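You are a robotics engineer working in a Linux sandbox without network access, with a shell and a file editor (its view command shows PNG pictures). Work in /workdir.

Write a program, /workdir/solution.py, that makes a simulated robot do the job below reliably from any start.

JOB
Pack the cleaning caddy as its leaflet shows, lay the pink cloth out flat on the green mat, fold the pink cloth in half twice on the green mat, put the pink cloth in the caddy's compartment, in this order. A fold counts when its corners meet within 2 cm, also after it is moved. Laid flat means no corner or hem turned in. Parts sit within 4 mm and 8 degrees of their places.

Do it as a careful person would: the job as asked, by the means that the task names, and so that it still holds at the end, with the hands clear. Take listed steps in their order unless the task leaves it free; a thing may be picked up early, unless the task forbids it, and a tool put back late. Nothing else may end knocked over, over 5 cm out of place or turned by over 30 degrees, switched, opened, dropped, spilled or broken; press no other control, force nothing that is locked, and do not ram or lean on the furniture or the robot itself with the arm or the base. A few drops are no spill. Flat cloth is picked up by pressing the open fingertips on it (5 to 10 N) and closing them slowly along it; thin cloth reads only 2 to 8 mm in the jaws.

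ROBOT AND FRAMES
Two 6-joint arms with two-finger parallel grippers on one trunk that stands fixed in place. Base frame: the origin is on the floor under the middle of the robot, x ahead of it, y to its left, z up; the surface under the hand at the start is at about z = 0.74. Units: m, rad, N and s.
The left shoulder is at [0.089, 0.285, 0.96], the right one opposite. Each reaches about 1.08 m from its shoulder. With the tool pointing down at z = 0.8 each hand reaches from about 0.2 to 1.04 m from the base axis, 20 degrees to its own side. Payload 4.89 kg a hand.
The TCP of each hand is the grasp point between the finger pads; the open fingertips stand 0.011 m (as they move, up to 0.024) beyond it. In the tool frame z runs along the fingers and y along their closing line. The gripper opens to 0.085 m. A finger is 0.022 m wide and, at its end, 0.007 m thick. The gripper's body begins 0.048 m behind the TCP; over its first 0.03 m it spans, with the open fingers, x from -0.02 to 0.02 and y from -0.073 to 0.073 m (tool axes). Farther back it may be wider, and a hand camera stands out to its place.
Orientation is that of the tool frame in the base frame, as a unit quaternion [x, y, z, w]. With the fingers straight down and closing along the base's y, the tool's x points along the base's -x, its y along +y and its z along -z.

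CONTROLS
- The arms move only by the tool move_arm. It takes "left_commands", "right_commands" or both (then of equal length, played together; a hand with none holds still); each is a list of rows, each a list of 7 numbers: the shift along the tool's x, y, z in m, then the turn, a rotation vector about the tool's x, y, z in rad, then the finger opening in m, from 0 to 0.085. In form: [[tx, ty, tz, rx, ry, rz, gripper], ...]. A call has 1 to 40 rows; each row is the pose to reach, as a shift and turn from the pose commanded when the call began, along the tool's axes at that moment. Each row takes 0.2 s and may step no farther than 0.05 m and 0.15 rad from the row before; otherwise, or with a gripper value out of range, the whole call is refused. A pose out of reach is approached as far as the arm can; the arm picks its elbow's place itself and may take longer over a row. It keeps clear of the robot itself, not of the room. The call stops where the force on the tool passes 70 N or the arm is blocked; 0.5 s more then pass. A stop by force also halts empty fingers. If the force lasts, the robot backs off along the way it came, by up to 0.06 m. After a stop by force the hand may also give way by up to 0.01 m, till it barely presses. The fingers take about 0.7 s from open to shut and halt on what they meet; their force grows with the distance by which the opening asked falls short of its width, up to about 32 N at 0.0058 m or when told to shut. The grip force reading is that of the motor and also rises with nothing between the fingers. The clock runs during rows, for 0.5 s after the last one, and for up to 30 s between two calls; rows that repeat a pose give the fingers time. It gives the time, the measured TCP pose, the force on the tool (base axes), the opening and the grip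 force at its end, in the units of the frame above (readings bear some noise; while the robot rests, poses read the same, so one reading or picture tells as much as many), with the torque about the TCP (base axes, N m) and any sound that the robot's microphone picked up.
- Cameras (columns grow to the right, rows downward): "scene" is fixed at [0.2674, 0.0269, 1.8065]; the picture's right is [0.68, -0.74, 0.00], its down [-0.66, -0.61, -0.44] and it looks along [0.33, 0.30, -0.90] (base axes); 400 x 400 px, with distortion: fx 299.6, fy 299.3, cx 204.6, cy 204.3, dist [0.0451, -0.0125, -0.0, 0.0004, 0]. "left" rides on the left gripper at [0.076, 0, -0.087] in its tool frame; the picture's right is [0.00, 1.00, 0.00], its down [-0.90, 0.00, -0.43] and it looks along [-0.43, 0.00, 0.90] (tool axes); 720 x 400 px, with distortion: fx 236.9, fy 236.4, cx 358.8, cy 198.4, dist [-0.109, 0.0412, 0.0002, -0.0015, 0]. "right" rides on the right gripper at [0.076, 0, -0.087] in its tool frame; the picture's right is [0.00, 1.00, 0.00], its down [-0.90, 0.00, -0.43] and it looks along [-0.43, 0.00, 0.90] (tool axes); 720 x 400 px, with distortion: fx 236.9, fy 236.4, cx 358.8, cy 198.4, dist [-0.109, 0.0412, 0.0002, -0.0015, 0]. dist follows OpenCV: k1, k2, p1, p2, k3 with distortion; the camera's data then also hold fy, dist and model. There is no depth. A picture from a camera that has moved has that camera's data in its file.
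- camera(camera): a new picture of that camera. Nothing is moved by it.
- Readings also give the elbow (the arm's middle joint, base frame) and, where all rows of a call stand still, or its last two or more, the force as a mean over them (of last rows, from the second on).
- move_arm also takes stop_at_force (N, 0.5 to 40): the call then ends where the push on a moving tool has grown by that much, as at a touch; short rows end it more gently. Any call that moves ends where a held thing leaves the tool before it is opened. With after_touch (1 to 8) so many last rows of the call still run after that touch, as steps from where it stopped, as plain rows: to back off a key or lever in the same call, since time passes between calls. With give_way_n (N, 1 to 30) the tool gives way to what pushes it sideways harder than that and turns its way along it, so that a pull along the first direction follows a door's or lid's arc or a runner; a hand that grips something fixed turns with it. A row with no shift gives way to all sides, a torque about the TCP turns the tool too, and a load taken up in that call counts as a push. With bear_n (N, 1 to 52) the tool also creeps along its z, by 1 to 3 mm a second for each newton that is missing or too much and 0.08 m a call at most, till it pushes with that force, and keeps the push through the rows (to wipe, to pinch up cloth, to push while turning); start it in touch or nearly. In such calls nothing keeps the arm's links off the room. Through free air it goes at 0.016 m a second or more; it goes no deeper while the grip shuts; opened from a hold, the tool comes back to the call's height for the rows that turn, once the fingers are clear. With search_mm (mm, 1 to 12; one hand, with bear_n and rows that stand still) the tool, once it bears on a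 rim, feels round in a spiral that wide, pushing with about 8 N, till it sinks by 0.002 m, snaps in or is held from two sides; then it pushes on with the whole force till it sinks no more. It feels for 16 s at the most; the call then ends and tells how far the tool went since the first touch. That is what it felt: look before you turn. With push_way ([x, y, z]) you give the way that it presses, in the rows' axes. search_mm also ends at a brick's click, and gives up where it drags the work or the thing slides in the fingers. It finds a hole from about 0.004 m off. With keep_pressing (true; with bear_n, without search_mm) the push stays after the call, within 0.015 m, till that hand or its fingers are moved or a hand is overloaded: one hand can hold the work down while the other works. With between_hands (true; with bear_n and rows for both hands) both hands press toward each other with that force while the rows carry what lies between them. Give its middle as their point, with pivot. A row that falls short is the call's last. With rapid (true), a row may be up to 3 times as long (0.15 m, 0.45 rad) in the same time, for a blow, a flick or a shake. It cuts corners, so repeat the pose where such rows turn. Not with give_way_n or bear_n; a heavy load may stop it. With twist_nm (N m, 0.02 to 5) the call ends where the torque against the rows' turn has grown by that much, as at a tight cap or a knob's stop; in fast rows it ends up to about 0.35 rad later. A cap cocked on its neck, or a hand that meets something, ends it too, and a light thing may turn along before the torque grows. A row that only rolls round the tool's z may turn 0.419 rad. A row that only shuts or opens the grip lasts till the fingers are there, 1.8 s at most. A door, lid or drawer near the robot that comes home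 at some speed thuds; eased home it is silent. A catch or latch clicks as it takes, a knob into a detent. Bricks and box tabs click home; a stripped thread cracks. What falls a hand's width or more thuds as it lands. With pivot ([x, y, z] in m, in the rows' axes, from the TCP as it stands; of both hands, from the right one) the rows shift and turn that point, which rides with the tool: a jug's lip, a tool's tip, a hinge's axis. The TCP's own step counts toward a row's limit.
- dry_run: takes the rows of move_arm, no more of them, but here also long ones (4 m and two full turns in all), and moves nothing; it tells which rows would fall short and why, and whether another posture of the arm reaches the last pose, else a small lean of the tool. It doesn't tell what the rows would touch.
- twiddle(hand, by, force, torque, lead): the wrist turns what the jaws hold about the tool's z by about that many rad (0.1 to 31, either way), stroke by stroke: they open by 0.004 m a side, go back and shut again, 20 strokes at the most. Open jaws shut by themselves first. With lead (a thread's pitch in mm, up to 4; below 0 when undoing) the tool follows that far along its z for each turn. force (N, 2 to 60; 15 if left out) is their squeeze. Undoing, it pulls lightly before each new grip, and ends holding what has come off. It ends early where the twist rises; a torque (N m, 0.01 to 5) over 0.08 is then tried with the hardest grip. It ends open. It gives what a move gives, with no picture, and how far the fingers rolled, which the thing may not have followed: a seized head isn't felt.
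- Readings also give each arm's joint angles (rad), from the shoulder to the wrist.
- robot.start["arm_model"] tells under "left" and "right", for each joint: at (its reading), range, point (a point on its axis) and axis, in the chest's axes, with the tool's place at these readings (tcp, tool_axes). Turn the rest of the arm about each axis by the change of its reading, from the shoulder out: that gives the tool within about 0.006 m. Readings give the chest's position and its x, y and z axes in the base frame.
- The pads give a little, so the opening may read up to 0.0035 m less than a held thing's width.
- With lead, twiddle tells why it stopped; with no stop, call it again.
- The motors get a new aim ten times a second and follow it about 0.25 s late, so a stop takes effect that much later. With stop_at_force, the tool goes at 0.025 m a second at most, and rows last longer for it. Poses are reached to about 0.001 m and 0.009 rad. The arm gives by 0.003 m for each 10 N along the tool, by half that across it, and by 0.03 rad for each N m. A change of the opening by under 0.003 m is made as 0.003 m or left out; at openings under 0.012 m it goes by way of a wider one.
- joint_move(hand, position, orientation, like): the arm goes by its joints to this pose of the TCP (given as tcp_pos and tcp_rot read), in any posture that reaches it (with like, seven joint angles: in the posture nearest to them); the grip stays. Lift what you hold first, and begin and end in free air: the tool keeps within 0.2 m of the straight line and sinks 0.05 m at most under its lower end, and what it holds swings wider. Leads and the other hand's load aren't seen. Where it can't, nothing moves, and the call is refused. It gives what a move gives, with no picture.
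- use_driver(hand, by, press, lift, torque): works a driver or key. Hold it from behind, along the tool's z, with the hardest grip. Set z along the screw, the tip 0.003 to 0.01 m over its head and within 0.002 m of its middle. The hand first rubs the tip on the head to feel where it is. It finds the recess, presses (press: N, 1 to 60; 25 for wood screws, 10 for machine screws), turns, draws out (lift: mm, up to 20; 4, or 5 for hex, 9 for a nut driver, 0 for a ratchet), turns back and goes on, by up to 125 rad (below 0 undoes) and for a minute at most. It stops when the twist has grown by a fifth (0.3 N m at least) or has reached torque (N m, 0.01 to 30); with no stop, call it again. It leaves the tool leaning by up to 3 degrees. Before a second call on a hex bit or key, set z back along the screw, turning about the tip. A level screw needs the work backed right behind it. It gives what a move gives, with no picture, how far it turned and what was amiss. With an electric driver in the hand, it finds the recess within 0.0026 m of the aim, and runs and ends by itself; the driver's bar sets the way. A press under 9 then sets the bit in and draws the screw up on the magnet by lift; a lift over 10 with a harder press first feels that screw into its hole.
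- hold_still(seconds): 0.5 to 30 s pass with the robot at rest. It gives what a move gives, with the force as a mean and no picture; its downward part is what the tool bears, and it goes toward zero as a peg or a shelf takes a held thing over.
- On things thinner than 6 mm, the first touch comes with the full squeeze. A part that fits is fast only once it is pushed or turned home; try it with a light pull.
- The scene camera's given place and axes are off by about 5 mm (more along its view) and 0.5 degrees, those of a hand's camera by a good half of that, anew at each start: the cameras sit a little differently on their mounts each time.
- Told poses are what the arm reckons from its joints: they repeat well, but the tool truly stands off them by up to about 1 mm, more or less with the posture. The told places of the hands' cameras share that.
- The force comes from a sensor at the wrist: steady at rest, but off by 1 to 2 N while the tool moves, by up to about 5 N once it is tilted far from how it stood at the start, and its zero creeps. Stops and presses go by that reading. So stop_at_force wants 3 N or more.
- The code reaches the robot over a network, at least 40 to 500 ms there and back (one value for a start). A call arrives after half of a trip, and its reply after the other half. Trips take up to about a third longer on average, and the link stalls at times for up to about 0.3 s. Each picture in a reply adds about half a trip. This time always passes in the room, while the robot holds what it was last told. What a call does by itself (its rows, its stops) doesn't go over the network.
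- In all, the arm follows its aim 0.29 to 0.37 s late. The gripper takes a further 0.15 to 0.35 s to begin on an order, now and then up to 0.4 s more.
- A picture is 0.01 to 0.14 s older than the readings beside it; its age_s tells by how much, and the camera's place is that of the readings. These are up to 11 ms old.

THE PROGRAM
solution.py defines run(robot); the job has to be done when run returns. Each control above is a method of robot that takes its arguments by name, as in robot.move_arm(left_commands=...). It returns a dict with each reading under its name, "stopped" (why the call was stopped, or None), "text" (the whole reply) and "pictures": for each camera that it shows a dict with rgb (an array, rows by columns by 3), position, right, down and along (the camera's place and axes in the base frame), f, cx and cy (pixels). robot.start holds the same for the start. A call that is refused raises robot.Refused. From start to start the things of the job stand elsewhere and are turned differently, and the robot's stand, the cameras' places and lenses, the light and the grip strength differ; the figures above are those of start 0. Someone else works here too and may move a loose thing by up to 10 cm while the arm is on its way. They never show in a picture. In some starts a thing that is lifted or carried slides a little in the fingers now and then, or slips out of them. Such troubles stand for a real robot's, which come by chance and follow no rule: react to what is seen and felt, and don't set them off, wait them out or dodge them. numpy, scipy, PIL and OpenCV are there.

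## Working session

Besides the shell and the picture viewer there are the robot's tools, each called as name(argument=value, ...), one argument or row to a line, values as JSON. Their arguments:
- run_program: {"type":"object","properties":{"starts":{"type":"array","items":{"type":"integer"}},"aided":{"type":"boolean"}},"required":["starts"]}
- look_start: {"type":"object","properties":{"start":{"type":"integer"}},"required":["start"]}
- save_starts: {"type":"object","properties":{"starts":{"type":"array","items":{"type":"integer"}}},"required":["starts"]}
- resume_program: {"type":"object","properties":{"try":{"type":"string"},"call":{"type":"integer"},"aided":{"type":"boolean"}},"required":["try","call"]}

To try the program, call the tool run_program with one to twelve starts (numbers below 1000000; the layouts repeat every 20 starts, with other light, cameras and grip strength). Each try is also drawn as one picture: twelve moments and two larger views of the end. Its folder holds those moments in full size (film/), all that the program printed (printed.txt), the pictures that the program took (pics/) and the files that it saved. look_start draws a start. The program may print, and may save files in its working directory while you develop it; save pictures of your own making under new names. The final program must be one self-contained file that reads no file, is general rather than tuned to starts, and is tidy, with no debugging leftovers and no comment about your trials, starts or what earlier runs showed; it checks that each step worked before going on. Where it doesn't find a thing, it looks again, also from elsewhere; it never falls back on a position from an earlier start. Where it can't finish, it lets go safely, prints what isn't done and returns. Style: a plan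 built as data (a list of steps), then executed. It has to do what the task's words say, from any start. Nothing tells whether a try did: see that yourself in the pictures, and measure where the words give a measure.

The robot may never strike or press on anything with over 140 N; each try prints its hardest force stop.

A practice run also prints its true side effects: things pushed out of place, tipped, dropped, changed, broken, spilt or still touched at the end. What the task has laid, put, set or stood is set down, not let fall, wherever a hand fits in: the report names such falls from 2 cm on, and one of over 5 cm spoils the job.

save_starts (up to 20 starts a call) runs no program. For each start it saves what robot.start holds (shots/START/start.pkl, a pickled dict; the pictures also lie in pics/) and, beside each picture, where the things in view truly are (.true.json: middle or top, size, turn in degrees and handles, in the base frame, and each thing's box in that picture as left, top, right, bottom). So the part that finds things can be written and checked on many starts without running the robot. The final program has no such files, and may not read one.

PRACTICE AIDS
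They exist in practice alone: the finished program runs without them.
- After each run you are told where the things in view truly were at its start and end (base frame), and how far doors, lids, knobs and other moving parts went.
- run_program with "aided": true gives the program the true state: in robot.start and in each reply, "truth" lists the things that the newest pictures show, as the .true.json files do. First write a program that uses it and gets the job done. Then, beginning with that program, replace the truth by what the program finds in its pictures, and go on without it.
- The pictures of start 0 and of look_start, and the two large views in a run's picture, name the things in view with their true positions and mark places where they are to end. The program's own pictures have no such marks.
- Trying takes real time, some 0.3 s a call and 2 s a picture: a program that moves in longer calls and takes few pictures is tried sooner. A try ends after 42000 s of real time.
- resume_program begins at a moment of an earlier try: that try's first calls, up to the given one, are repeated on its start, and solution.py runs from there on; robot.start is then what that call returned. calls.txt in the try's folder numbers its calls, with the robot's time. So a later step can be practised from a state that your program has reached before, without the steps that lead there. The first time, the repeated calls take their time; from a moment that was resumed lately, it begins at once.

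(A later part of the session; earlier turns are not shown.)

```bash
cd /workdir; cat dev/c_sight.py dev/d_items.py dev/f_bench.py
```

```text
# ---------------------------------------------------------------- seeing the bench

MAT_RGB = np.array([0.375, 0.5, 0.43], np.float32)


class View(Picture):
    """A picture of the left hand's camera, with its colours set right by the mat and the gripper masked out."""

    def __init__(self, data, tcp, turn, opening, mat_rgb=None):
        super().__init__(data)
        raw = cv2.GaussianBlur(self.rgb.astype(np.float32), (0, 0), 0.6) + 1
        red, blue = raw[..., 0] / raw[..., 1], raw[..., 2] / raw[..., 1]
        mat = (red > 0.55) & (red < 0.85) & (blue > red) & (blue < 1.0) & (raw[..., 1] > 45)
        self.mat_rgb = np.median(raw[mat], axis=0) if mat.mean() > 0.06 or mat_rgb is None else mat_rgb
        self.colour = (raw * MAT_RGB / self.mat_rgb).astype(np.float32)
        self.hue, self.saturation, self.light = np.moveaxis(cv2.cvtColor(self.colour, cv2.COLOR_RGB2HSV), -1, 0)
        self.clear = self.past_gripper(tcp, turn, opening)

    def past_gripper(self, tcp, turn, opening):
        """1 where the view is not blocked by the gripper."""
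        rows, columns = self.rgb.shape[:2]
        pixels = np.stack(np.meshgrid(np.arange(1.5, columns, 4), np.arange(1.5, rows, 4)), -1)
        rays = self.rays(pixels)
        rays /= np.linalg.norm(rays, axis=1, keepdims=True)
        own, radii = hand_balls(opening)
        centres = tcp + turn.apply(own) - self.position
        ahead = (own[:, 2] > -0.08)
        along = rays @ centres[ahead].T
        blocked = ((centres[ahead] ** 2).sum(1) - along ** 2 < (radii[ahead] + 0.003) ** 2).any(1)
        return cv2.resize(1 - blocked.reshape(pixels.shape[:2]).astype(np.float32), (columns, rows))

    def paint(self, hue, spread, least):
        """How much each pixel shows a colour of this hue and at least this saturation, from 0 to 1."""
        off = np.abs((self.hue - hue + 180) % 360 - 180)
        return (np.clip(0.5 + (spread - off) / (0.6 * spread), 0, 1) * np.clip(0.5 + (self.saturation - least) / (0.5 * least), 0, 1)
                * np.clip(self.light / 0.03 - 1.5, 0, 1)).astype(np.float32)

    def mat(self):
        return self.paint(146, 28, 0.13) * (self.saturation < 0.42) * (self.light > 0.24)


def mat_bounds(view):
    """The mat's front and left edge and the foot of the leaflet behind the caddy, or None."""
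    grid = Grid((0.7, 0.15), np.array([0.5, 0.75]), 0.002)
    mat = view.sample(view.mat() * view.clear, grid.points(MAT_Z)) > 0.5
    x, y = grid.xy[:, 0, 0], grid.xy[0, :, 1]
    along, across = x[mat.sum(1) * grid.cell > 0.25], y[mat.sum(0) * grid.cell > 0.1]
    if not len(along) or not len(across):
        return None
    behind = x[mat[:, np.abs(y - across.max() + 0.27) < 0.17].sum(1) * grid.cell > 0.12]
    return (along.min(), across.max(), behind.max()) if len(behind) else None


def spot_caddy(view):
    """The caddy's rough place: where a grey slab of its size has mat all around it."""
    grid = Grid((0.7, 0.4), 0.48, 0.004)
    points = grid.points(MAT_Z + 0.02)
    seen = view.sample(view.clear, points)
    mat = view.sample(view.mat(), points) * seen
    grey = view.sample(((view.light < 0.62) & (view.saturation < 0.3)).astype(np.float32), points) * seen * (1 - mat)
    stamp = Grid((0, 0), 0.24, grid.cell)
    best = (0.0, None)
    for yaw in np.radians(np.arange(-40, 41, 2.5)):
        outside = (np.abs(Caddy((0, 0), yaw).own(stamp.xy)) - Caddy.HALF).max(-1)
        inner, outer = [(band / band.sum()).astype(np.float32) for band in (outside < -0.002, (outside > 0.004) & (outside < 0.022))]
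        score = (cv2.filter2D(grey - mat, -1, inner, borderType=cv2.BORDER_CONSTANT)
                 + cv2.filter2D(mat - 0.5 * grey, -1, outer, borderType=cv2.BORDER_CONSTANT))
        if score.max() > best[0]:
            best = (score.max(), Caddy(grid.xy[np.unravel_index(np.argmax(score), score.shape)], yaw))
    return best[1] if best[0] > 1.0 else None


def caddy_edges(view, caddy, reach):
    """Where the caddy's sides border on the mat: rows of pixel column and row, height, axis and side."""
    green = np.ascontiguousarray(view.colour[..., 1] - view.colour[..., 0])
    mat, offsets, found = view.mat() * view.clear, np.arange(-reach - 0.004, reach + 0.004, 0.00025), []
    for axis, side in [(a, s) for a in (0, 1) for s in (-1, 1)]:
        z = MAT_Z if side * caddy.own(view.position)[axis] > Caddy.HALF[axis] else Caddy.RIM_Z
        along = np.arange(0.012 - Caddy.HALF[1 - axis], Caddy.HALF[1 - axis] - 0.011, 0.006)
        own = np.zeros((len(along), len(offsets), 2))
        own[..., axis], own[..., 1 - axis] = side * (Caddy.HALF[axis] + offsets), along[:, None]
        points = np.dstack([caddy.place(own), np.full(own.shape[:2], z)])
        profile = ndimage.gaussian_filter1d(view.sample(green, points), 1, axis=0)
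        rise = ndimage.gaussian_filter1d(profile, 3, axis=1, order=1)
        rows, peak = np.arange(len(along)), 16 + np.argmax(rise[:, 16:-16], axis=1)
        on_mat, grey = view.sample(mat, points), view.sample(view.clear * (view.light < 0.62), points)
        good = ((on_mat[rows, peak + 10] > 0.6) & (on_mat[rows, peak - 12] < 0.4) & (grey[rows, peak - 12] > 0.9)
                & (np.abs(profile[rows, peak - 12]) < 0.05) & (peak > 16) & (peak < len(offsets) - 17))
        found += [(*pixel, z, axis, side) for pixel in view.project(points[rows, peak])[good]]
    return np.array(found).reshape(-1, 5)


def edge_misses(view, caddy, edges, mount=np.zeros(6)):
    """By how many pixels, roughly, the edges lie off the caddy's sides, if the camera sits off by `mount`."""
    turn = view.axes @ Rot.from_rotvec(mount[:3]).as_matrix() @ view.axes.T
    origin, rays = view.position + view.axes @ mount[3:], view.rays(edges[:, :2]) @ turn.T
    depth = (edges[:, 2] - origin[2]) / rays[:, 2]
    own = caddy.own(origin + rays * depth[:, None])
    axis = edges[:, 3].astype(int)
    return (edges[:, 4] * own[np.arange(len(own)), axis] - Caddy.HALF[axis]) * view.focal[0] / depth


def fit_caddy(views, caddy, calibrate=False):
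    """The caddy's exact place from these views, or None if they do not show it near its assumed place.

    With `calibrate` the camera's seat on the gripper is fitted too; it is returned, and the views are corrected by it.
    """
    mount = Rot.identity(), np.zeros(3)
    for reach in (0.016, 0.005, 0.003):
        edges = [(view, caddy_edges(view, caddy, reach)) for view in views]
        edges = [(view, rows) for view, rows in edges if len(rows)]
        if not edges:
            return None

        def misses(p):
            seat = p[3:] if calibrate else np.zeros(6)
            moved = Caddy(caddy.middle + p[:2], caddy.yaw + p[2])
            return np.concatenate([edge_misses(view, moved, rows, seat) for view, rows in edges]
                                  + [p[:3] * [30, 30, 5], seat * np.repeat([100, 200], 3)])

        fit = least_squares(misses, np.zeros(9 if calibrate else 3), loss='cauchy', f_scale=150 * reach, x_scale=1e-3)
        caddy = Caddy(caddy.middle + fit.x[:2], caddy.yaw + fit.x[2])
        if calibrate:
            step = Rot.from_rotvec(fit.x[3:6]), fit.x[6:]
            mount = mount[0] * step[0], mount[1] + mount[0].apply(step[1])
            for view in views:
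                remount(view, *step)
    axes = np.concatenate([rows[:, 3] for _, rows in edges])
    agreeing = np.abs(fit.fun[:len(axes)]) < 1.0
    if min((agreeing & (axes == 0)).sum(), (agreeing & (axes == 1)).sum()) < 10:
        return None
    return (caddy, mount) if calibrate else caddy


# ---------------------------------------------------------------- seeing the things to pack

Item = namedtuple('Item', 'name well paint grips bands')
Item.radius = property(lambda item: max(radius for _, radius, _ in item.bands))
Item.height = property(lambda item: item.bands[-1][0])
COLOURED, PLAIN = 1, 2

# As the leaflet shows them: the well's place in the caddy, the colour (hue, spread, least saturation),
# the heights to grip at and the shape (top, radius and look of each band, from the foot up).
ITEMS = (
    Item('alcohol bottle', (0.066, 0.130), (215, 20, 0.36), (0.058,),
         ((0.008, 0.0165, PLAIN), (0.063, 0.017, COLOURED), (0.07, 0.0165, PLAIN), (0.083, 0.009, COLOURED),
          (0.098, 0.003, COLOURED))),
    Item('contact cleaner can', (0.066, 0.072), (2, 13, 0.36), (0.07, 0.085),
         ((0.079, 0.0185, COLOURED), (0.081, 0.019, PLAIN), (0.103, 0.0163, COLOURED))),
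    Item('swab tube', (0.0, 0.130), (126, 12, 0.26), (0.065, 0.08),
         ((0.005, 0.014, PLAIN), (0.073, 0.0147, COLOURED), (0.079, 0.015, PLAIN), (0.089, 0.016, COLOURED))),
    Item('flux pen', (0.0, 0.072), (50, 13, 0.36), (0.075, 0.1),
         ((0.011, 0.0085, PLAIN), (0.091, 0.0085, COLOURED), (0.118, 0.006, PLAIN))),
    Item('grease pot', (-0.066, 0.130), (268, 22, 0.2), (0.055,),
         ((0.004, 0.0205, PLAIN), (0.033, 0.0205, COLOURED), (0.039, 0.0205, PLAIN), (0.049, 0.022, COLOURED))),
    Item('solder tube', (-0.066, 0.072), (26, 11, 0.36), (0.065, 0.08),
         ((0.005, 0.0105, PLAIN), (0.071, 0.011, COLOURED), (0.077, 0.011, PLAIN), (0.086, 0.0115, COLOURED))),
)


def shape_of(item, foot, axis=UP):
    return Cylinder(foot, axis, item.radius, item.height)


class Matcher:
    """Compares the outline that an item would have in some pose with a view."""

    def __init__(self, view, item, around):
        self.view, self.item = view, item
        paint = view.paint(*item.paint)
        rims = np.concatenate(self.rims(around))
        size = np.array(paint.shape[::-1])
        margin = 0.35 * np.ptp(np.clip(rims, 0, size), axis=0).max() + 8
        self.low = np.clip(rims.min(0) - margin, 0, size - 2).astype(int)
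        high = np.clip(rims.max(0) + margin, self.low + 2, size).astype(int)
        self.zoom = int(np.clip(360 / (high - self.low).max(), 1, 6))

        def crop(layer):
            return cv2.resize(layer[self.low[1]:high[1], self.low[0]:high[0]].astype(np.float32), None, fx=self.zoom, fy=self.zoom)

        mat = (1 - paint) * view.mat()
        other = 1 - paint - mat
        self.clear, self.paint = crop(view.clear), crop(paint * view.clear)
        self.worth = {COLOURED: crop((paint - mat - 0.25 * other) * view.clear),
                      PLAIN: crop((0.4 * other - mat - 0.4 * paint) * view.clear)}

    def rims(self, shape):
        """The pixels of the lower and upper rim of each band."""
        first = unit(np.cross(shape.axis, [0.6, 0.7, 0.3]))
        angles = np.linspace(0, 2 * np.pi, 24, endpoint=False)[:, None]
        ring = np.cos(angles) * first + np.sin(angles) * np.cross(shape.axis, first)
        bottoms = (0,) + tuple(band[0] for band in self.item.bands)
        return self.view.project([np.concatenate([shape.foot + z * shape.axis + radius * ring for z in (bottom, top)])
                                  for bottom, (top, radius, _) in zip(bottoms, self.item.bands)])

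    def looks(self, shape):
        """Which band's look each pixel would show, the nearer bands drawn over the farther."""
        drawn = np.zeros(self.clear.shape, np.uint8)
        eye = (self.view.position - shape.foot) @ shape.axis
        for (top, _, look), rim in sorted(zip(self.item.bands, self.rims(shape)), key=lambda pair: -abs(eye - pair[0][0])):
            corners = np.clip(((rim - self.low + 0.5) * self.zoom - 0.5) * 16, -1e6, 1e6).astype(np.int32)
            cv2.fillConvexPoly(drawn, cv2.convexHull(corners), look, cv2.LINE_8, 4)
        return drawn

    def score(self, shape):
        drawn = self.looks(shape)
        return float(sum(worth[drawn == look].sum() for look, worth in self.worth.items()))

    def agreement(self, shape):
        """How well the item's colour in the view and in the drawing overlap, from 0 to 1."""
        drawn = self.looks(shape) == COLOURED
        return float(self.paint[drawn].sum() / (self.clear[drawn].sum() + self.paint[~drawn].sum() + 20 * self.zoom ** 2))

    def fit(self, posed, count, step=0.008):
        """The best of the shapes posed(p), where p holds `count` lengths that begin at zero."""
        moves = np.array([move for move in itertools.product((-1, 0, 1), repeat=count) if 0 < np.count_nonzero(move) < 3])
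        best, score = np.zeros(count), self.score(posed(np.zeros(count)))
        for _ in range(40):
            scores = [self.score(posed(best + step * move)) for move in moves]
            if max(scores) > score:
                best, score = best + step * moves[np.argmax(scores)], max(scores)
            elif step > 0.0003:
                step /= 2
            else:
                break
        return posed(best)


def standing(item, xy, z):
    return lambda p: shape_of(item, at(xy + p, z))


def lying(item, xy, z, angle):
    def posed(p):
        axis = at(heading(angle + 2 * p[2] / item.height), 0)
        return shape_of(item, at(xy + p[:2], z + item.radius) - axis * item.height / 2, axis)
    return posed


def spot_item(view, item, floor_at):
    """The item's pose if this view shows it, else None; floor_at(xy) is the height of what it could stand on there."""
    patches = cv2.morphologyEx((view.paint(*item.paint) * view.clear > 0.6).astype(np.uint8), cv2.MORPH_CLOSE, np.ones((5, 5)))
    _, _, stats, middles = cv2.connectedComponentsWithStats(cv2.morphologyEx(patches, cv2.MORPH_OPEN, np.ones((3, 3))))
    best = (0.5, None)
    for index in 1 + np.argsort(-stats[1:, cv2.CC_STAT_AREA])[:4]:
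        xy = view.on_level(middles[index], MAT_Z + item.height / 2)[0]
        floor = floor_at(xy)
        scale = view.focal[0] / np.linalg.norm(at(xy, MAT_Z + item.height / 2) - view.position)
        if floor is not None and stats[index, cv2.CC_STAT_AREA] > (0.009 * scale) ** 2:
            best = max(best, refit(view, item, shape_of(item, at(xy, floor))), key=lambda pair: pair[0])
        if best[0] > 0.75:
            break
    return best[1]


def refit(view, item, shape, step=0.008):
    """How well the item fits the view when standing near this place, and where it stands then."""
    shape = Matcher(view, item, shape).fit(standing(item, shape.foot[:2], shape.foot[2]), 2, step)
    return Matcher(view, item, shape).agreement(shape), shape


# ---------------------------------------------------------------- knowing the bench

PARKED = {'left': (0.42, 0.32, 1.1), 'right': (0.45, -0.3, 1.05)}

# Lookouts: the TCP's shift from the mat's front left corner, its height, yaw and pitch.
LOOKOUTS = (((0.1, -0.28), 1.1, 0.0, 0.1), ((0.12, -0.48), 1.08, 0.0, 0.0), ((0.2, -0.3), 1.06, -1.3, -0.4),
            ((0.15, -0.45), 1.06, 1.2, 0.0), ((0.05, -0.18), 1.04, -0.4, -0.1))

# Close views of the caddy from all sides, by which the camera is calibrated: the same, from the caddy's middle.
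CLOSE_VIEWS = (((0.0, 0.0), 0.9, 0.0, 0.0), ((-0.02, 0.02), 0.9, -1.57, -0.6), ((-0.08, 0.0), 0.92, -2.5, -0.2),
               ((-0.04, -0.02), 0.92, 1.2, 0.1))


class Bench:
    """What the robot has seen of the bench."""

    def __init__(self, rig):
        self.rig = rig
        self.mount = Rot.identity(), np.zeros(3)
        self.mat_rgb = self.corner = self.room = self.zone = self.view = self.cloth = None
        self.packed = set()

    @property
    def caddy(self):
        return self.room.things['caddy']

    def look(self):
        rig = self.rig
        data = rig.robot.camera(camera='left')['pictures']['left']
        view = View(data, rig.position('left'), rig.turn('left'), rig.width('left'), self.mat_rgb)
        remount(view, *self.mount)
        self.mat_rgb = view.mat_rgb
        return view

    def views(self, origin, lookouts, load=None):
        """Yields a view from each of the lookouts that the left hand can get to."""
        for shift, z, yaw, pitch in lookouts:
            try:
                travel(self.rig, self.room, 'left', at(origin + shift, z), down(yaw, pitch), OPEN if load is None else None, load)
            except NoWay:
                continue
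            yield self.look()

    def floor_at(self, xy):
        """The height of what a thing would stand on here, or None off the mat's part within reach."""
        if not (self.corner[0] - 0.05 < xy[0] < self.room.boards_x + 0.04 and self.corner[1] - 0.82 < xy[1] < self.corner[1] + 0.04):
            return None
        return MAT_Z

    def note_items(self, view):
        """Notes the loose items that this view shows and returns their names."""
        seen = {item.name: spot_item(view, item, self.floor_at) for item in ITEMS if item.name not in self.packed}
        seen = {name: shape for name, shape in seen.items() if shape is not None}
        self.room.things.update(seen)
        return set(seen)

    def note_caddy(self, view, anywhere=False):
        """Notes the caddy's place if this view shows it: near where it was or, in a wide view, anywhere."""
        rough = spot_caddy(view) if anywhere else self.caddy
        caddy = rough and fit_caddy([view], rough)
        if caddy:
            self.room.things['caddy'] = caddy
            self.room.things.update({item.name: self.seat_of(item) for item in ITEMS if item.name in self.packed})
        return bool(caddy)

    def seat_of(self, item):
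        return shape_of(item, at(self.caddy.place(item.well), Caddy.FLOOR_Z))

    def find_caddy(self, load=None):
        if not any(self.note_caddy(view, anywhere=True) for view in self.views(self.corner, LOOKOUTS, load)):
            raise Trouble('the caddy is not to be seen')

    def find_items(self, names):
        missing = set(names)
        for view in self.views(self.corner, LOOKOUTS if missing else ()):
            missing -= self.note_items(view)
            if not missing:
                break
        return missing


def survey(bench):
    """Finds the mat, the caddy and the items, and calibrates the camera on the caddy."""
    rig = bench.rig
    for shift, pitch in (((0, 0, 0), 0.25), ((-0.04, -0.1, 0.06), 0.15), ((0.06, 0.0, 0.08), 0.05)):
        rig.follow({'left': [(np.add(PARKED['left'], shift), down(0, pitch), OPEN)], 'right': [(PARKED['right'], down(), OPEN)]})
        view = bench.look()
        bounds = mat_bounds(view)
        if bounds:
            break
    else:
        raise Trouble('the mat is not to be seen')
    bench.corner = np.array(bounds[:2])
    bench.room = Room(bounds[1] + 0.021, bounds[2] - 0.03)
    bench.note_items(view)
    bench.find_caddy()
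    bench.find_items(item.name for item in ITEMS if item.name not in bench.room.things)
    fitted = fit_caddy(list(bench.views(bench.caddy.middle, CLOSE_VIEWS)), bench.caddy, calibrate=True)
    if not fitted:
        raise Trouble('the caddy is not where it was seen')
    bench.room.things['caddy'], bench.mount = fitted
```

```bash
cd /workdir; cat dev/g_pack.py dev/j_fold.py dev/z_debug.py dev/r2.py dev/r2b.py
```

```text
# ---------------------------------------------------------------- packing

Grasp = namedtuple('Grasp', 'position turn well_turn opening rise')
YAWS = np.radians(np.arange(-150, 151, 10))


def choose_grasp(bench, item):
    """The grip on the standing item, and the hand's turn at its well, that leave the most room at both places."""
    foot, opening = bench.room.things[item.name].foot, 2 * item.radius + 0.014
    best = (-np.inf, None)
    for grip, pitch in itertools.product(item.grips, (0, -0.2, -0.35, -0.5, -0.65, -0.8, 0.2, 0.35, 0.5)):
        turns = Rot.concatenate([down(yaw, pitch) for yaw in YAWS])
        hold = grip * UP - turns.apply(UP) * (tip_reach(2 * item.radius) - 0.02)
        gaps = []
        for base, width in ((foot, opening), (bench.seat_of(item).foot, opening - 0.006)):
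            low, high = [room_for(bench.rig, bench.room, 'left', base + hold + rise * UP, turns, width, skip=[item.name])
                         for rise in (0, 0.14)]
            gaps.append(np.minimum(np.minimum(low, high), 0.012))
        least = np.minimum(gaps[0][:, None], gaps[1])
        score = (least + 0.3 * (gaps[0][:, None] + gaps[1]) - 0.0006 * np.abs(YAWS[:, None] - YAWS)
                 - 0.0001 * np.abs(YAWS) - 0.003 * abs(pitch))
        i, j = np.unravel_index(np.argmax(score), score.shape)
        if score[i, j] > best[0] and least[i, j] > -0.01:
            best = score[i, j], Grasp(foot + hold[i], turns[int(i)], turns[int(j)], opening, (item.height - grip + 0.05) * UP)
        if best[0] > 0.0185:
            break
    if best[1] is None:
        raise Trouble('no room to grip the %s' % item.name)
    return best[1]


def approach(bench, item):
    """Brings the open fingers round the item, following it if it has been moved, and returns the grasp."""
    rig, things = bench.rig, bench.room.things
    for _ in range(5):
        if item.name not in things and bench.find_items([item.name]):
            raise Trouble('the %s is not to be seen' % item.name)
        grasp, planned = choose_grasp(bench, item), things[item.name].foot
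        travel(rig, bench.room, 'left', grasp.position + grasp.rise, grasp.turn, grasp.opening)
        if item.name not in bench.note_items(bench.look()):
            del things[item.name]
            continue
        shift = things[item.name].foot - planned
        if np.linalg.norm(shift) > 0.007:
            continue
        grasp = grasp._replace(position=grasp.position + shift)
        rig.go('left', grasp.position + grasp.rise - 0.015 * UP, grasp.turn)
        if not rig.go('left', grasp.position, grasp.turn, step=0.005, stop_at_force=8):
            if Matcher(bench.look(), item, things[item.name]).agreement(things[item.name]) > 0.5:
                return grasp
        rig.go('left', grasp.position + grasp.rise, grasp.turn, step=0.025)
    raise Trouble('could not get the fingers round the %s' % item.name)


class Held:
    """An item in the left hand."""

    def __init__(self, rig, item, shape):
        self.rig, self.item, self.width = rig, item, rig.width('left')
        to_tool = rig.turn('left').inv()
        self.foot = to_tool.apply(shape.foot - rig.position('left')) * [1, 0, 1]
        heights = np.linspace(0.6 * item.radius, item.height - item.radius, 4)
        self.balls = self.foot + heights[:, None] * to_tool.apply(shape.axis), np.full(4, item.radius)

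    def foot_z(self):
        return (self.rig.position('left') + self.rig.turn('left').apply(self.foot))[2]

    def tcp_for(self, xy, z, turn):
        return at(xy, z) - turn.apply(self.foot)

    def check(self):
        if abs(self.rig.width('left') - self.width) > 0.0035:
            raise Trouble('the %s has slipped from the fingers' % self.item.name)


def push_into_well(bench, held, turn):
    """Lowers the item into its well, feeling for it where it meets the rim. Tells whether it went home."""
    rig, aim = bench.rig, bench.caddy.place(held.item.well)
    for attempt in range(4):
        rig.go('left', held.tcp_for(aim, Caddy.RIM_Z + 0.008, turn), turn, step=0.02)
        free = rig.force('left')
        if attempt == 3:
            rig.fingers(['left'], [rig.grip['left']] * 3, bear_n=12, search_mm=9, push_way=turn.inv().apply(-UP).tolist())
        else:
            rig.go('left', held.tcp_for(aim, Caddy.FLOOR_Z - 0.003, turn), turn, step=0.004, stop_at_force=8)
        if held.foot_z() > Caddy.FLOOR_Z + 0.003:
            rig.go('left', rig.position('left') - 0.003 * UP, rest=2)
            if (rig.force('left') - free)[2] < 3:
                rig.go('left', rig.position('left') - (held.foot_z() - Caddy.FLOOR_Z + 0.003) * UP, step=0.004, stop_at_force=10)
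        held.check()
        if held.foot_z() < Caddy.FLOOR_Z + 0.01:
            return True
        aim = aim + 0.0015 * unit((rig.force('left') - free)[:2])
    return False


def pack(bench, item):
    rig, room = bench.rig, bench.room
    grasp = approach(bench, item)
    stood = room.things.pop(item.name)
    rig.fingers(['left'], [2 * item.radius - 0.007])
    if abs(rig.width('left') - 2 * item.radius + 0.002) > 0.005:
        rig.fingers(['left'], [grasp.opening])
        rig.go('left', grasp.position + grasp.rise, step=0.025)
        raise Trouble('the fingers have missed the %s' % item.name)
    held = Held(rig, item, stood)
    rig.go('left', grasp.position + 0.05 * UP, step=0.025)
    held.check()

    def hover(z):
        position = held.tcp_for(bench.caddy.place(item.well), z, grasp.well_turn)
        travel(rig, room, 'left', position, grasp.well_turn, load=held.balls)
        held.check()

    hover(MAT_Z + 0.14)
    if not bench.note_caddy(bench.look()):
        if not any(bench.note_caddy(view) for view in bench.views(bench.caddy.middle, [((-0.03, 0.0), 1.0, 0.0, 0.0)], held.balls)):
            bench.find_caddy(held.balls)
        hover(MAT_Z + 0.14)
    seated = push_into_well(bench, held, grasp.well_turn)
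    if not seated:
        rig.go('left', rig.position('left') + 0.05 * UP, step=0.025)
        travel(rig, room, 'left', grasp.position + 0.03 * UP, grasp.turn, load=held.balls)
        rig.go('left', grasp.position - 0.004 * UP, step=0.004, stop_at_force=4)
    rig.fingers(['left'], [grasp.opening - 0.006])
    rig.go('left', rig.position('left') + grasp.rise, step=0.025)
    if not seated:
        raise Trouble('the %s does not go into its well' % item.name)
    seat = bench.seat_of(item)
    agreement, shape = refit(bench.look(), item, seat, 0.002)
    log('   seated check', item.name, round(agreement, 2), ((shape.foot - seat.foot) * 1000).round(1))
    if agreement < 0.4 or np.linalg.norm(shape.foot - seat.foot) > 0.012:
        raise Trouble('the %s is not seen in its well' % item.name)
    bench.packed.add(item.name)
    room.things[item.name] = seat


# ---------------------------------------------------------------- folding and stowing

def framed(outline, toward):
    """The fitted corners, so ordered that the last two lie toward this direction, and how far the outline strays."""
    corners, stray = outline.frame()
    first = np.argmin((corners + np.roll(corners, -1, 0)) @ toward)
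    return np.roll(corners, -first, 0), stray


def check_folded(outline, toward, length, width):
    corners, stray = framed(outline, toward)
    sides = np.linalg.norm(corners - np.roll(corners, -1, 0), axis=1)
    log('   folded? sides', sides.round(4), 'stray %.4f' % stray)
    if stray > 0.02 or np.abs(sides - [width, length, width, length]).max() > 0.025:
        raise Trouble('the fold is not neat')


def drape(bench, spots, way, shift):
    """Pinches the cloth up along its middle line, so that its halves hang together, and lays them down along `way`."""
    rig = bench.rig
    if leeway(bench, pinch_ways(bench, spots)) < 0:
        raise Trouble('the middle of the cloth is out of reach')
    pinch(bench, spots)
    show(bench, 'pinched')
    lay = {hand: laying_way(rig, hand, spot.xy + shift, way, spot.yaw, 0.145, 0.02, lean=0.5) for hand, spot in spots.items()}
    carry(bench, {hand: [tip_pose(rig, hand, at(spot.xy, MAT_Z + 0.17), down(spot.yaw)), lay[hand][0]] for hand, spot in spots.items()},
          step=0.03, rest=4)
    show(bench, 'hang')
    carry(bench, {hand: lay[hand][1:] for hand in spots}, step=0.025, rest=1)
    let_go(rig, list(spots), 0.03)
    show(bench, 'folded')


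def fold_once(bench):
    ahead = np.array([1.0, 0.0])
    corners, _ = framed(see_cloth(bench, bench.zone.middle, 0.4), ahead)
    way = unit(corners[2] + corners[3] - corners[0] - corners[1])
    middles = {'left': (corners[0] + corners[3]) / 2, 'right': (corners[1] + corners[2]) / 2}
    across = unit(middles['left'] - middles['right'])
    spots = {hand: Spot(middles[hand] - 0.018 * out - 0.0015 * way, angle_of(out), -0.005 * out, 0.04)
             for hand in HANDS for out in [SIDE[hand] * across]}
    drape(bench, spots, way, bench.zone.middle + 0.05 * way - corners.mean(0))
    bench.cloth = see_cloth(bench, bench.zone.middle - 0.015 * way, 0.26, MAT_Z + 0.005)
    check_folded(bench.cloth, ahead, CLOTH / 2, CLOTH)


def fold_again(bench):
    leftward = np.array([0.0, 1.0])
    corners, _ = framed(bench.cloth, leftward)
    way = unit(corners[2] + corners[3] - corners[0] - corners[1])
    spot = Spot(corners.mean(0) - 0.001 * way, angle_of(way) - np.pi / 2, np.zeros(2), 0.05)
    drape(bench, {'left': spot}, way, 0.07 * way)
    bench.cloth = see_cloth(bench, spot.xy + 0.01 * way, 0.2, MAT_Z + 0.009)
    check_folded(bench.cloth, leftward, CLOTH / 2, CLOTH / 2)


def stow(bench):
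    """Bites the folded cloth at its last fold, with the hand aslant, and lays it into the compartment."""
    rig = bench.rig
    corners, _ = framed(bench.cloth, np.array([0.0, 1.0]))
    edge, yaw, lean = (corners[2] + corners[3]) / 2 - [0, 0.002], angle_of(corners[2] - corners[3]), 0.7
    out = heading(yaw + np.pi / 2)
    turn = Rot.from_rotvec(lean * np.cross(UP, at(out, 0))) * down(yaw)

    def bite(back, opening, rise=0.0):
        lower_tip = at(edge + back * out, MAT_Z + 0.002 + 0.007 * np.sin(lean) + rise)
        return lower_tip - turn.apply([0, opening / 2, tip_reach(opening)]), turn, opening

    travel(rig, bench.room, 'left', *bite(0.02, 0.05, 0.06))
    rig.follow({'left': [bite(0.015, 0.05), bite(0.002, 0.05)]})
    rig.follow({'left': [bite(0.002 - 0.02 * t, 0.05 - 0.034 * t) for t in np.linspace(0, 1, 9)[1:]]})
    rig.fingers(['left'], [0.01, 0, 0])
    show(bench, 'bitten')
    if not holding(rig, ['left']):
        let_go(rig, ['left'])
        raise Trouble('the fingers have missed the cloth')
    carry(bench, {'left': [tip_pose(rig, 'left', at(edge - back * out, MAT_Z + rise), down(yaw)) for back, rise in ((0.05, 0.1), (0.08, 0.18))]},
          step=0.02)
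    show(bench, 'up')
    caddy = bench.caddy
    way, middle = -heading(caddy.yaw), caddy.place(Caddy.COMPARTMENT)
    upright = down(caddy.yaw + np.pi / 2)
    leaning = Rot.from_rotvec(0.4 * np.cross(UP, at(way, 0))) * upright
    lay = [tip_pose(rig, 'left', at(middle + ahead * way, Caddy.FLOOR_Z + rise), turn)
           for ahead, rise, turn in ((-0.075, 0.175, upright), (-0.075, 0.135, upright), (-0.033, 0.108, upright), (0.058, 0.017, leaning))]
    carry(bench, {'left': lay[:1]}, step=0.03, rest=4)
    show(bench, 'over')
    carry(bench, {'left': lay[1:]}, step=0.02, rest=1)
    let_go(rig, ['left'], 0.03)
    show(bench, 'stowed')
    outline = see_cloth(bench, middle, 0.27, Caddy.FLOOR_Z + 0.009)
    check_folded(outline, way, CLOTH / 2, CLOTH / 2)
    log('   in caddy', np.abs(caddy.own(outline.line) - Caddy.COMPARTMENT).max(0), outline.middle - middle)

# ---------------------------------------------------------------- debugging aids
import time, pickle
MODEL = {'left': {'at': [-0.21502, -0.09809, 0.0, 1.86785, 1.77238, 1.56957, -0.21433], 'range': [[-2.96706, 2.96706], [-1.65806, 1.95477], [0.0, 0.0], [0.03491, 2.86234], [-1.15192, 4.76475], [-2.96706, 2.96706], [-3.05433, 3.05433]], 'point': [[0.06, 0.42, 0.0], [0.0894, 0.2852, 0.0], [0.0894, 0.2852, 0.0], [0.0208, 0.4043, 0.423], [0.3962, 0.4863, 0.3455], [0.4233, 0.3622, 0.3455], [0.5213, 0.3835, 0.2458]], 'axis': [[0.0, 0.0, -1.0], [-0.2133, 0.977, 0.0], [0.0, 0.0, 0.0], [-0.2133, 0.977, 0.0], [0.2133, -0.977, 0.0], [0.977, 0.2133, 0.0029], [-0.003, 0.0006, 1.0]], 'slides': [False, False, False, False, False, False, False], 'tcp': [0.5218, 0.3834, 0.1038], 'tool_axes': [[-1.0, -0.0007, -0.003], [-0.0007, 1.0, -0.0006], [0.003, -0.0006, -1.0]]}, 'right': {'at': [0.47578, 0.366, 0.0, 1.45491, 1.82143, 1.57097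, 0.47543], 'range': [[-2.96706, 2.96706], [-1.65806, 1.95477], [0.0, 0.0], [0.03491, 2.86234], [-1.15192, 4.76475], [-2.96706, 2.96706], [-3.05433, 3.05433]], 'point': [[0.06, -0.42, 0.0], [-0.0032, -0.2973, 0.0], [-0.0032, -0.2973, 0.0], [0.192, -0.3441, 0.3968], [0.5296, -0.1702, 0.2998], [0.4715, -0.0573, 0.2998], [0.5604, -0.0115, 0.1998]], 'axis': [[0.0, 0.0, 1.0], [-0.458, 0.8889, 0.0], [0.0, 0.0, 0.0], [-0.458, 0.8889, 0.0], [0.458, -0.8889, 0.0], [-0.8889, -0.458, -0.0005], [0.0005, 0.0, -1.0]], 'slides': [False, False, False, False, False, False, False], 'tcp': [0.5605, -0.0115, 0.0578], 'tool_axes': [[-1.0, -0.0003, -0.0005], [-0.0003, 1.0, 0.0], [0.0005, 0.0, -1.0]]}}
_LOG = open('log.txt', 'w', buffering=1)
def log(*a): print(*a, file=_LOG)
class Spy:
    def __init__(s, robot):
        s._r = robot; s.start = robot.start; s.Refused = robot.Refused; s.truth = {t['name']: t for t in robot.start.get('truth') or []}; s.n = 0; s.clock = 0
        s.resumed = 'arm_model' not in s.start
        if 'left_tcp_pos' not in s.start: s.start = s.hold_still(seconds=0.5)
        s.start = dict(s.start); s.start.setdefault('arm_model', MODEL)
    def __getattr__(s, name):
        f = getattr(s._r, name)
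        def call(**kw):
            t = time.time(); r = f(**kw); s.n += 1
            for x in r.get('truth') or []: s.truth[x['name']] = x
            if 'clock' in r:
                s.clock = r['clock']
                hs = [h for h in HANDS if h + '_commands' in kw or kw.get('hand') == h] or HANDS
                log('#%d t=%.1f' % (s.n, r['clock']), *['%s%s F%s%s w%.4f' % (h[0], r[h + '_tcp_pos'], r[h + '_contact_force'], ' M%s' % r[h + '_moment'] if 'bear_n' in kw else '', r[h + '_grip_width']) for h in hs],
                      *['%s=%s' % (k, v) for k, v in kw.items() if 'commands' not in k and k != 'push_way'], ('STOP ' + r['stopped'][:150]) if r['stopped'] else '', *[l for l in r['text'].split('\n') if 'sound' in l or 'heard' in l or 'felt' in l], '(%.0fs)' % (time.time() - t))
            elif name == 'camera':
                c = [x for x in r.get('truth') or [] if x['name'] == 'pink cloth']
                log('#%d pic %s' % (s.n, kw['camera']), *(['cloth', c[0]['own_corners'], 'open', c[0]['lies_open'], 'top', c[0]['top_z']] if c and SHOW_CLOTH[0] else []))
            return r
        return call
SHOW_CLOTH = [True]
SHOT = [0]; RECORDS = []; VARIANT = 0; ROUNDS = 8; TRIAL = dict(depth=0.028, opening=0.04, press=0); RNG = np.random.default_rng()
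def truth_corners(bench):
    c = bench.rig.robot.truth.get('pink cloth')
    return (np.array(c['own_corners']), c['lies_open']) if c else (np.zeros((4, 3)), 0)
def show(bench, text):
    c, o = truth_corners(bench); d = lambda i, j: int(round(1000 * float(np.linalg.norm(c[i] - c[j]))))
    log('   TRUE', text, c.round(3).tolist(), '01', d(0, 1), '23', d(2, 3), '03', d(0, 3), '12', d(1, 2), '02', d(0, 2), '13', d(1, 3), 'open', o)
def draw(bench, marks=(), text=''):
    view = bench.view; mid = view.on_level(view.centre, MAT_Z)[0] if view.position[2] < 1.08 else bench.zone.middle
    g = Grid(mid, 0.26, 0.001)
    im = (np.clip(view.sample(view.colour, g.points(MAT_Z + 0.002)) * 1.25, 0, 1) * 255).astype(np.uint8)[:, :, ::-1].copy()
    px = lambda p: tuple(int(round(v)) for v in ((np.asarray(p)[:2] - g.low) / g.cell)[::-1])
    for i, p in enumerate(truth_corners(bench)[0]):
        cv2.circle(im, px(view.on_level(view.project(p), MAT_Z)[0]), 6, [(255, 0, 0), (0, 255, 255), (255, 255, 0), (0, 0, 0)][i], 2)
    for p in marks: cv2.drawMarker(im, px(p), (255, 255, 255), cv2.MARKER_TILTED_CROSS, 16, 2)
    im = im[::-1, ::-1].copy()
    cv2.putText(im, '%d o%.2f %s' % (bench.rig.robot.n, truth_corners(bench)[1], text), (4, 26), 0, 0.9, (0, 255, 255), 2)
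    cv2.imwrite('snap_%02d.jpg' % SHOT[0], im)
def record(bench, outline):
    SHOT[0] += 1; draw(bench); v = bench.view; rig = bench.rig
    RECORDS.append(dict(n=rig.robot.n, pic=dict(rgb=v.rgb, position=v.position, right=v.axes[:, 0], down=v.axes[:, 1], along=v.axes[:, 2], f=v.focal[0], fy=v.focal[1], cx=v.centre[0], cy=v.centre[1], dist=v.dist),
                        tcp=rig.position('left'), quat=rig.turn('left').as_quat(), width=rig.width('left'), truth=rig.robot.truth.get('pink cloth'), zone=vars(bench.zone)))
    pickle.dump(RECORDS, open('cloth.pkl', 'wb')); show(bench, 'seen %d' % SHOT[0])
def note_choice(bench, tips, beliefs, taken, score):
    draw(bench, [tips[i].xy for i in taken], 's%.2f' % score)
    RECORDS[-1].update(taken=taken, beliefs=beliefs, tips=[tuple(t) for t in tips]); c = truth_corners(bench)[0]
    log('   CHOICE', taken, round(score, 2), *['%s%d/%.2f/%dmm' % ('*' * (i in taken), np.degrees(t.angle), beliefs[i], 1000 * np.linalg.norm(c[:, :2] - t.xy, axis=1).min()) for i, t in enumerate(tips) if t.angle < 2.5 or i in taken])
def new_trial():
    TRIAL.update(depth=float(RNG.choice([0.022, 0.028])), opening=float(RNG.choice([0.028, 0.034, 0.04])), press=int(RNG.integers(2))); log('   TRIAL', TRIAL)
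def note_pinch(bench, spots, attempt):
    c = truth_corners(bench)[0]
    for h, spot in spots.items():
        d = np.linalg.norm(c - tip_of(bench.rig, h), axis=1)
        log('   PINCH', h, 'try', attempt, 'open %.3f depth %.3f w %.4f' % (spot.opening, TRIAL['depth'], bench.rig.width(h)), 'corner', d.argmin(), '%dmm' % (1000 * d.min()))
def note_hang(bench, spots):
    c = truth_corners(bench)[0]
    log('   HANG', *['%s %s' % (h[0], (1000 * np.linalg.norm(c - tip_of(bench.rig, h), axis=1)).astype(int).tolist()) for h in spots], 'drop', (1000 * (tip_of(bench.rig, list(spots)[0])[2] - c[:, 2])).astype(int).tolist())
def pic_of(v):
    return dict(rgb=v.rgb, position=v.position, right=v.axes[:, 0], down=v.axes[:, 1], along=v.axes[:, 2], f=v.focal[0], fy=v.focal[1], cx=v.centre[0], cy=v.centre[1], dist=v.dist)
def second_view(bench):
    rig = bench.rig; rig.go('left', rig.position('left') + [0, 0.17, -0.06]); v = bench.look()
    RECORDS[-1]['second'] = dict(pic=pic_of(v), tcp=rig.position('left'), quat=rig.turn('left').as_quat(), width=rig.width('left'))
def run(robot):
    global VARIANT
    robot = Spy(robot); rig = Rig(robot); SHOW_CLOTH[0] = False
    bench = Bench(rig); VARIANT = int(np.asarray(robot.start['pictures']['left']['rgb']).sum()) % 4; log('VARIANT', VARIANT)
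    survey(bench)
    for item in ITEMS:
        for k in range(3):
            try:
                log('== pack', item.name); pack(bench, item); break
            except Trouble as e:
                log('TROUBLE', e); print('TROUBLE', e)
    for step in (find_zone, lay_flat, fold_once, fold_again, stow):
        try: log('==', step.__name__); step(bench)
        except Trouble as e: log('TROUBLE', e); print('TROUBLE', step.__name__, e); break
    print('clock', robot.clock)
def run(robot):
    global VARIANT
    robot = Spy(robot); rig = Rig(robot); SHOW_CLOTH[0] = False; VARIANT = 1
    bench = Bench(rig); bench.corner = np.array([0.457, 0.677]); bench.room = Room(0.698, 0.85); bench.room.things['caddy'] = Caddy((0.711, 0.485), 0)
    for item in ITEMS: bench.room.things[item.name] = bench.seat_of(item); bench.packed.add(item.name)
    for step in (find_zone, lay_flat, fold_once, fold_again, stow):
        try: log('==', step.__name__); step(bench)
        except Trouble as e: log('TROUBLE', e); print('TROUBLE', step.__name__, e); break
    print('clock', robot.clock)
```

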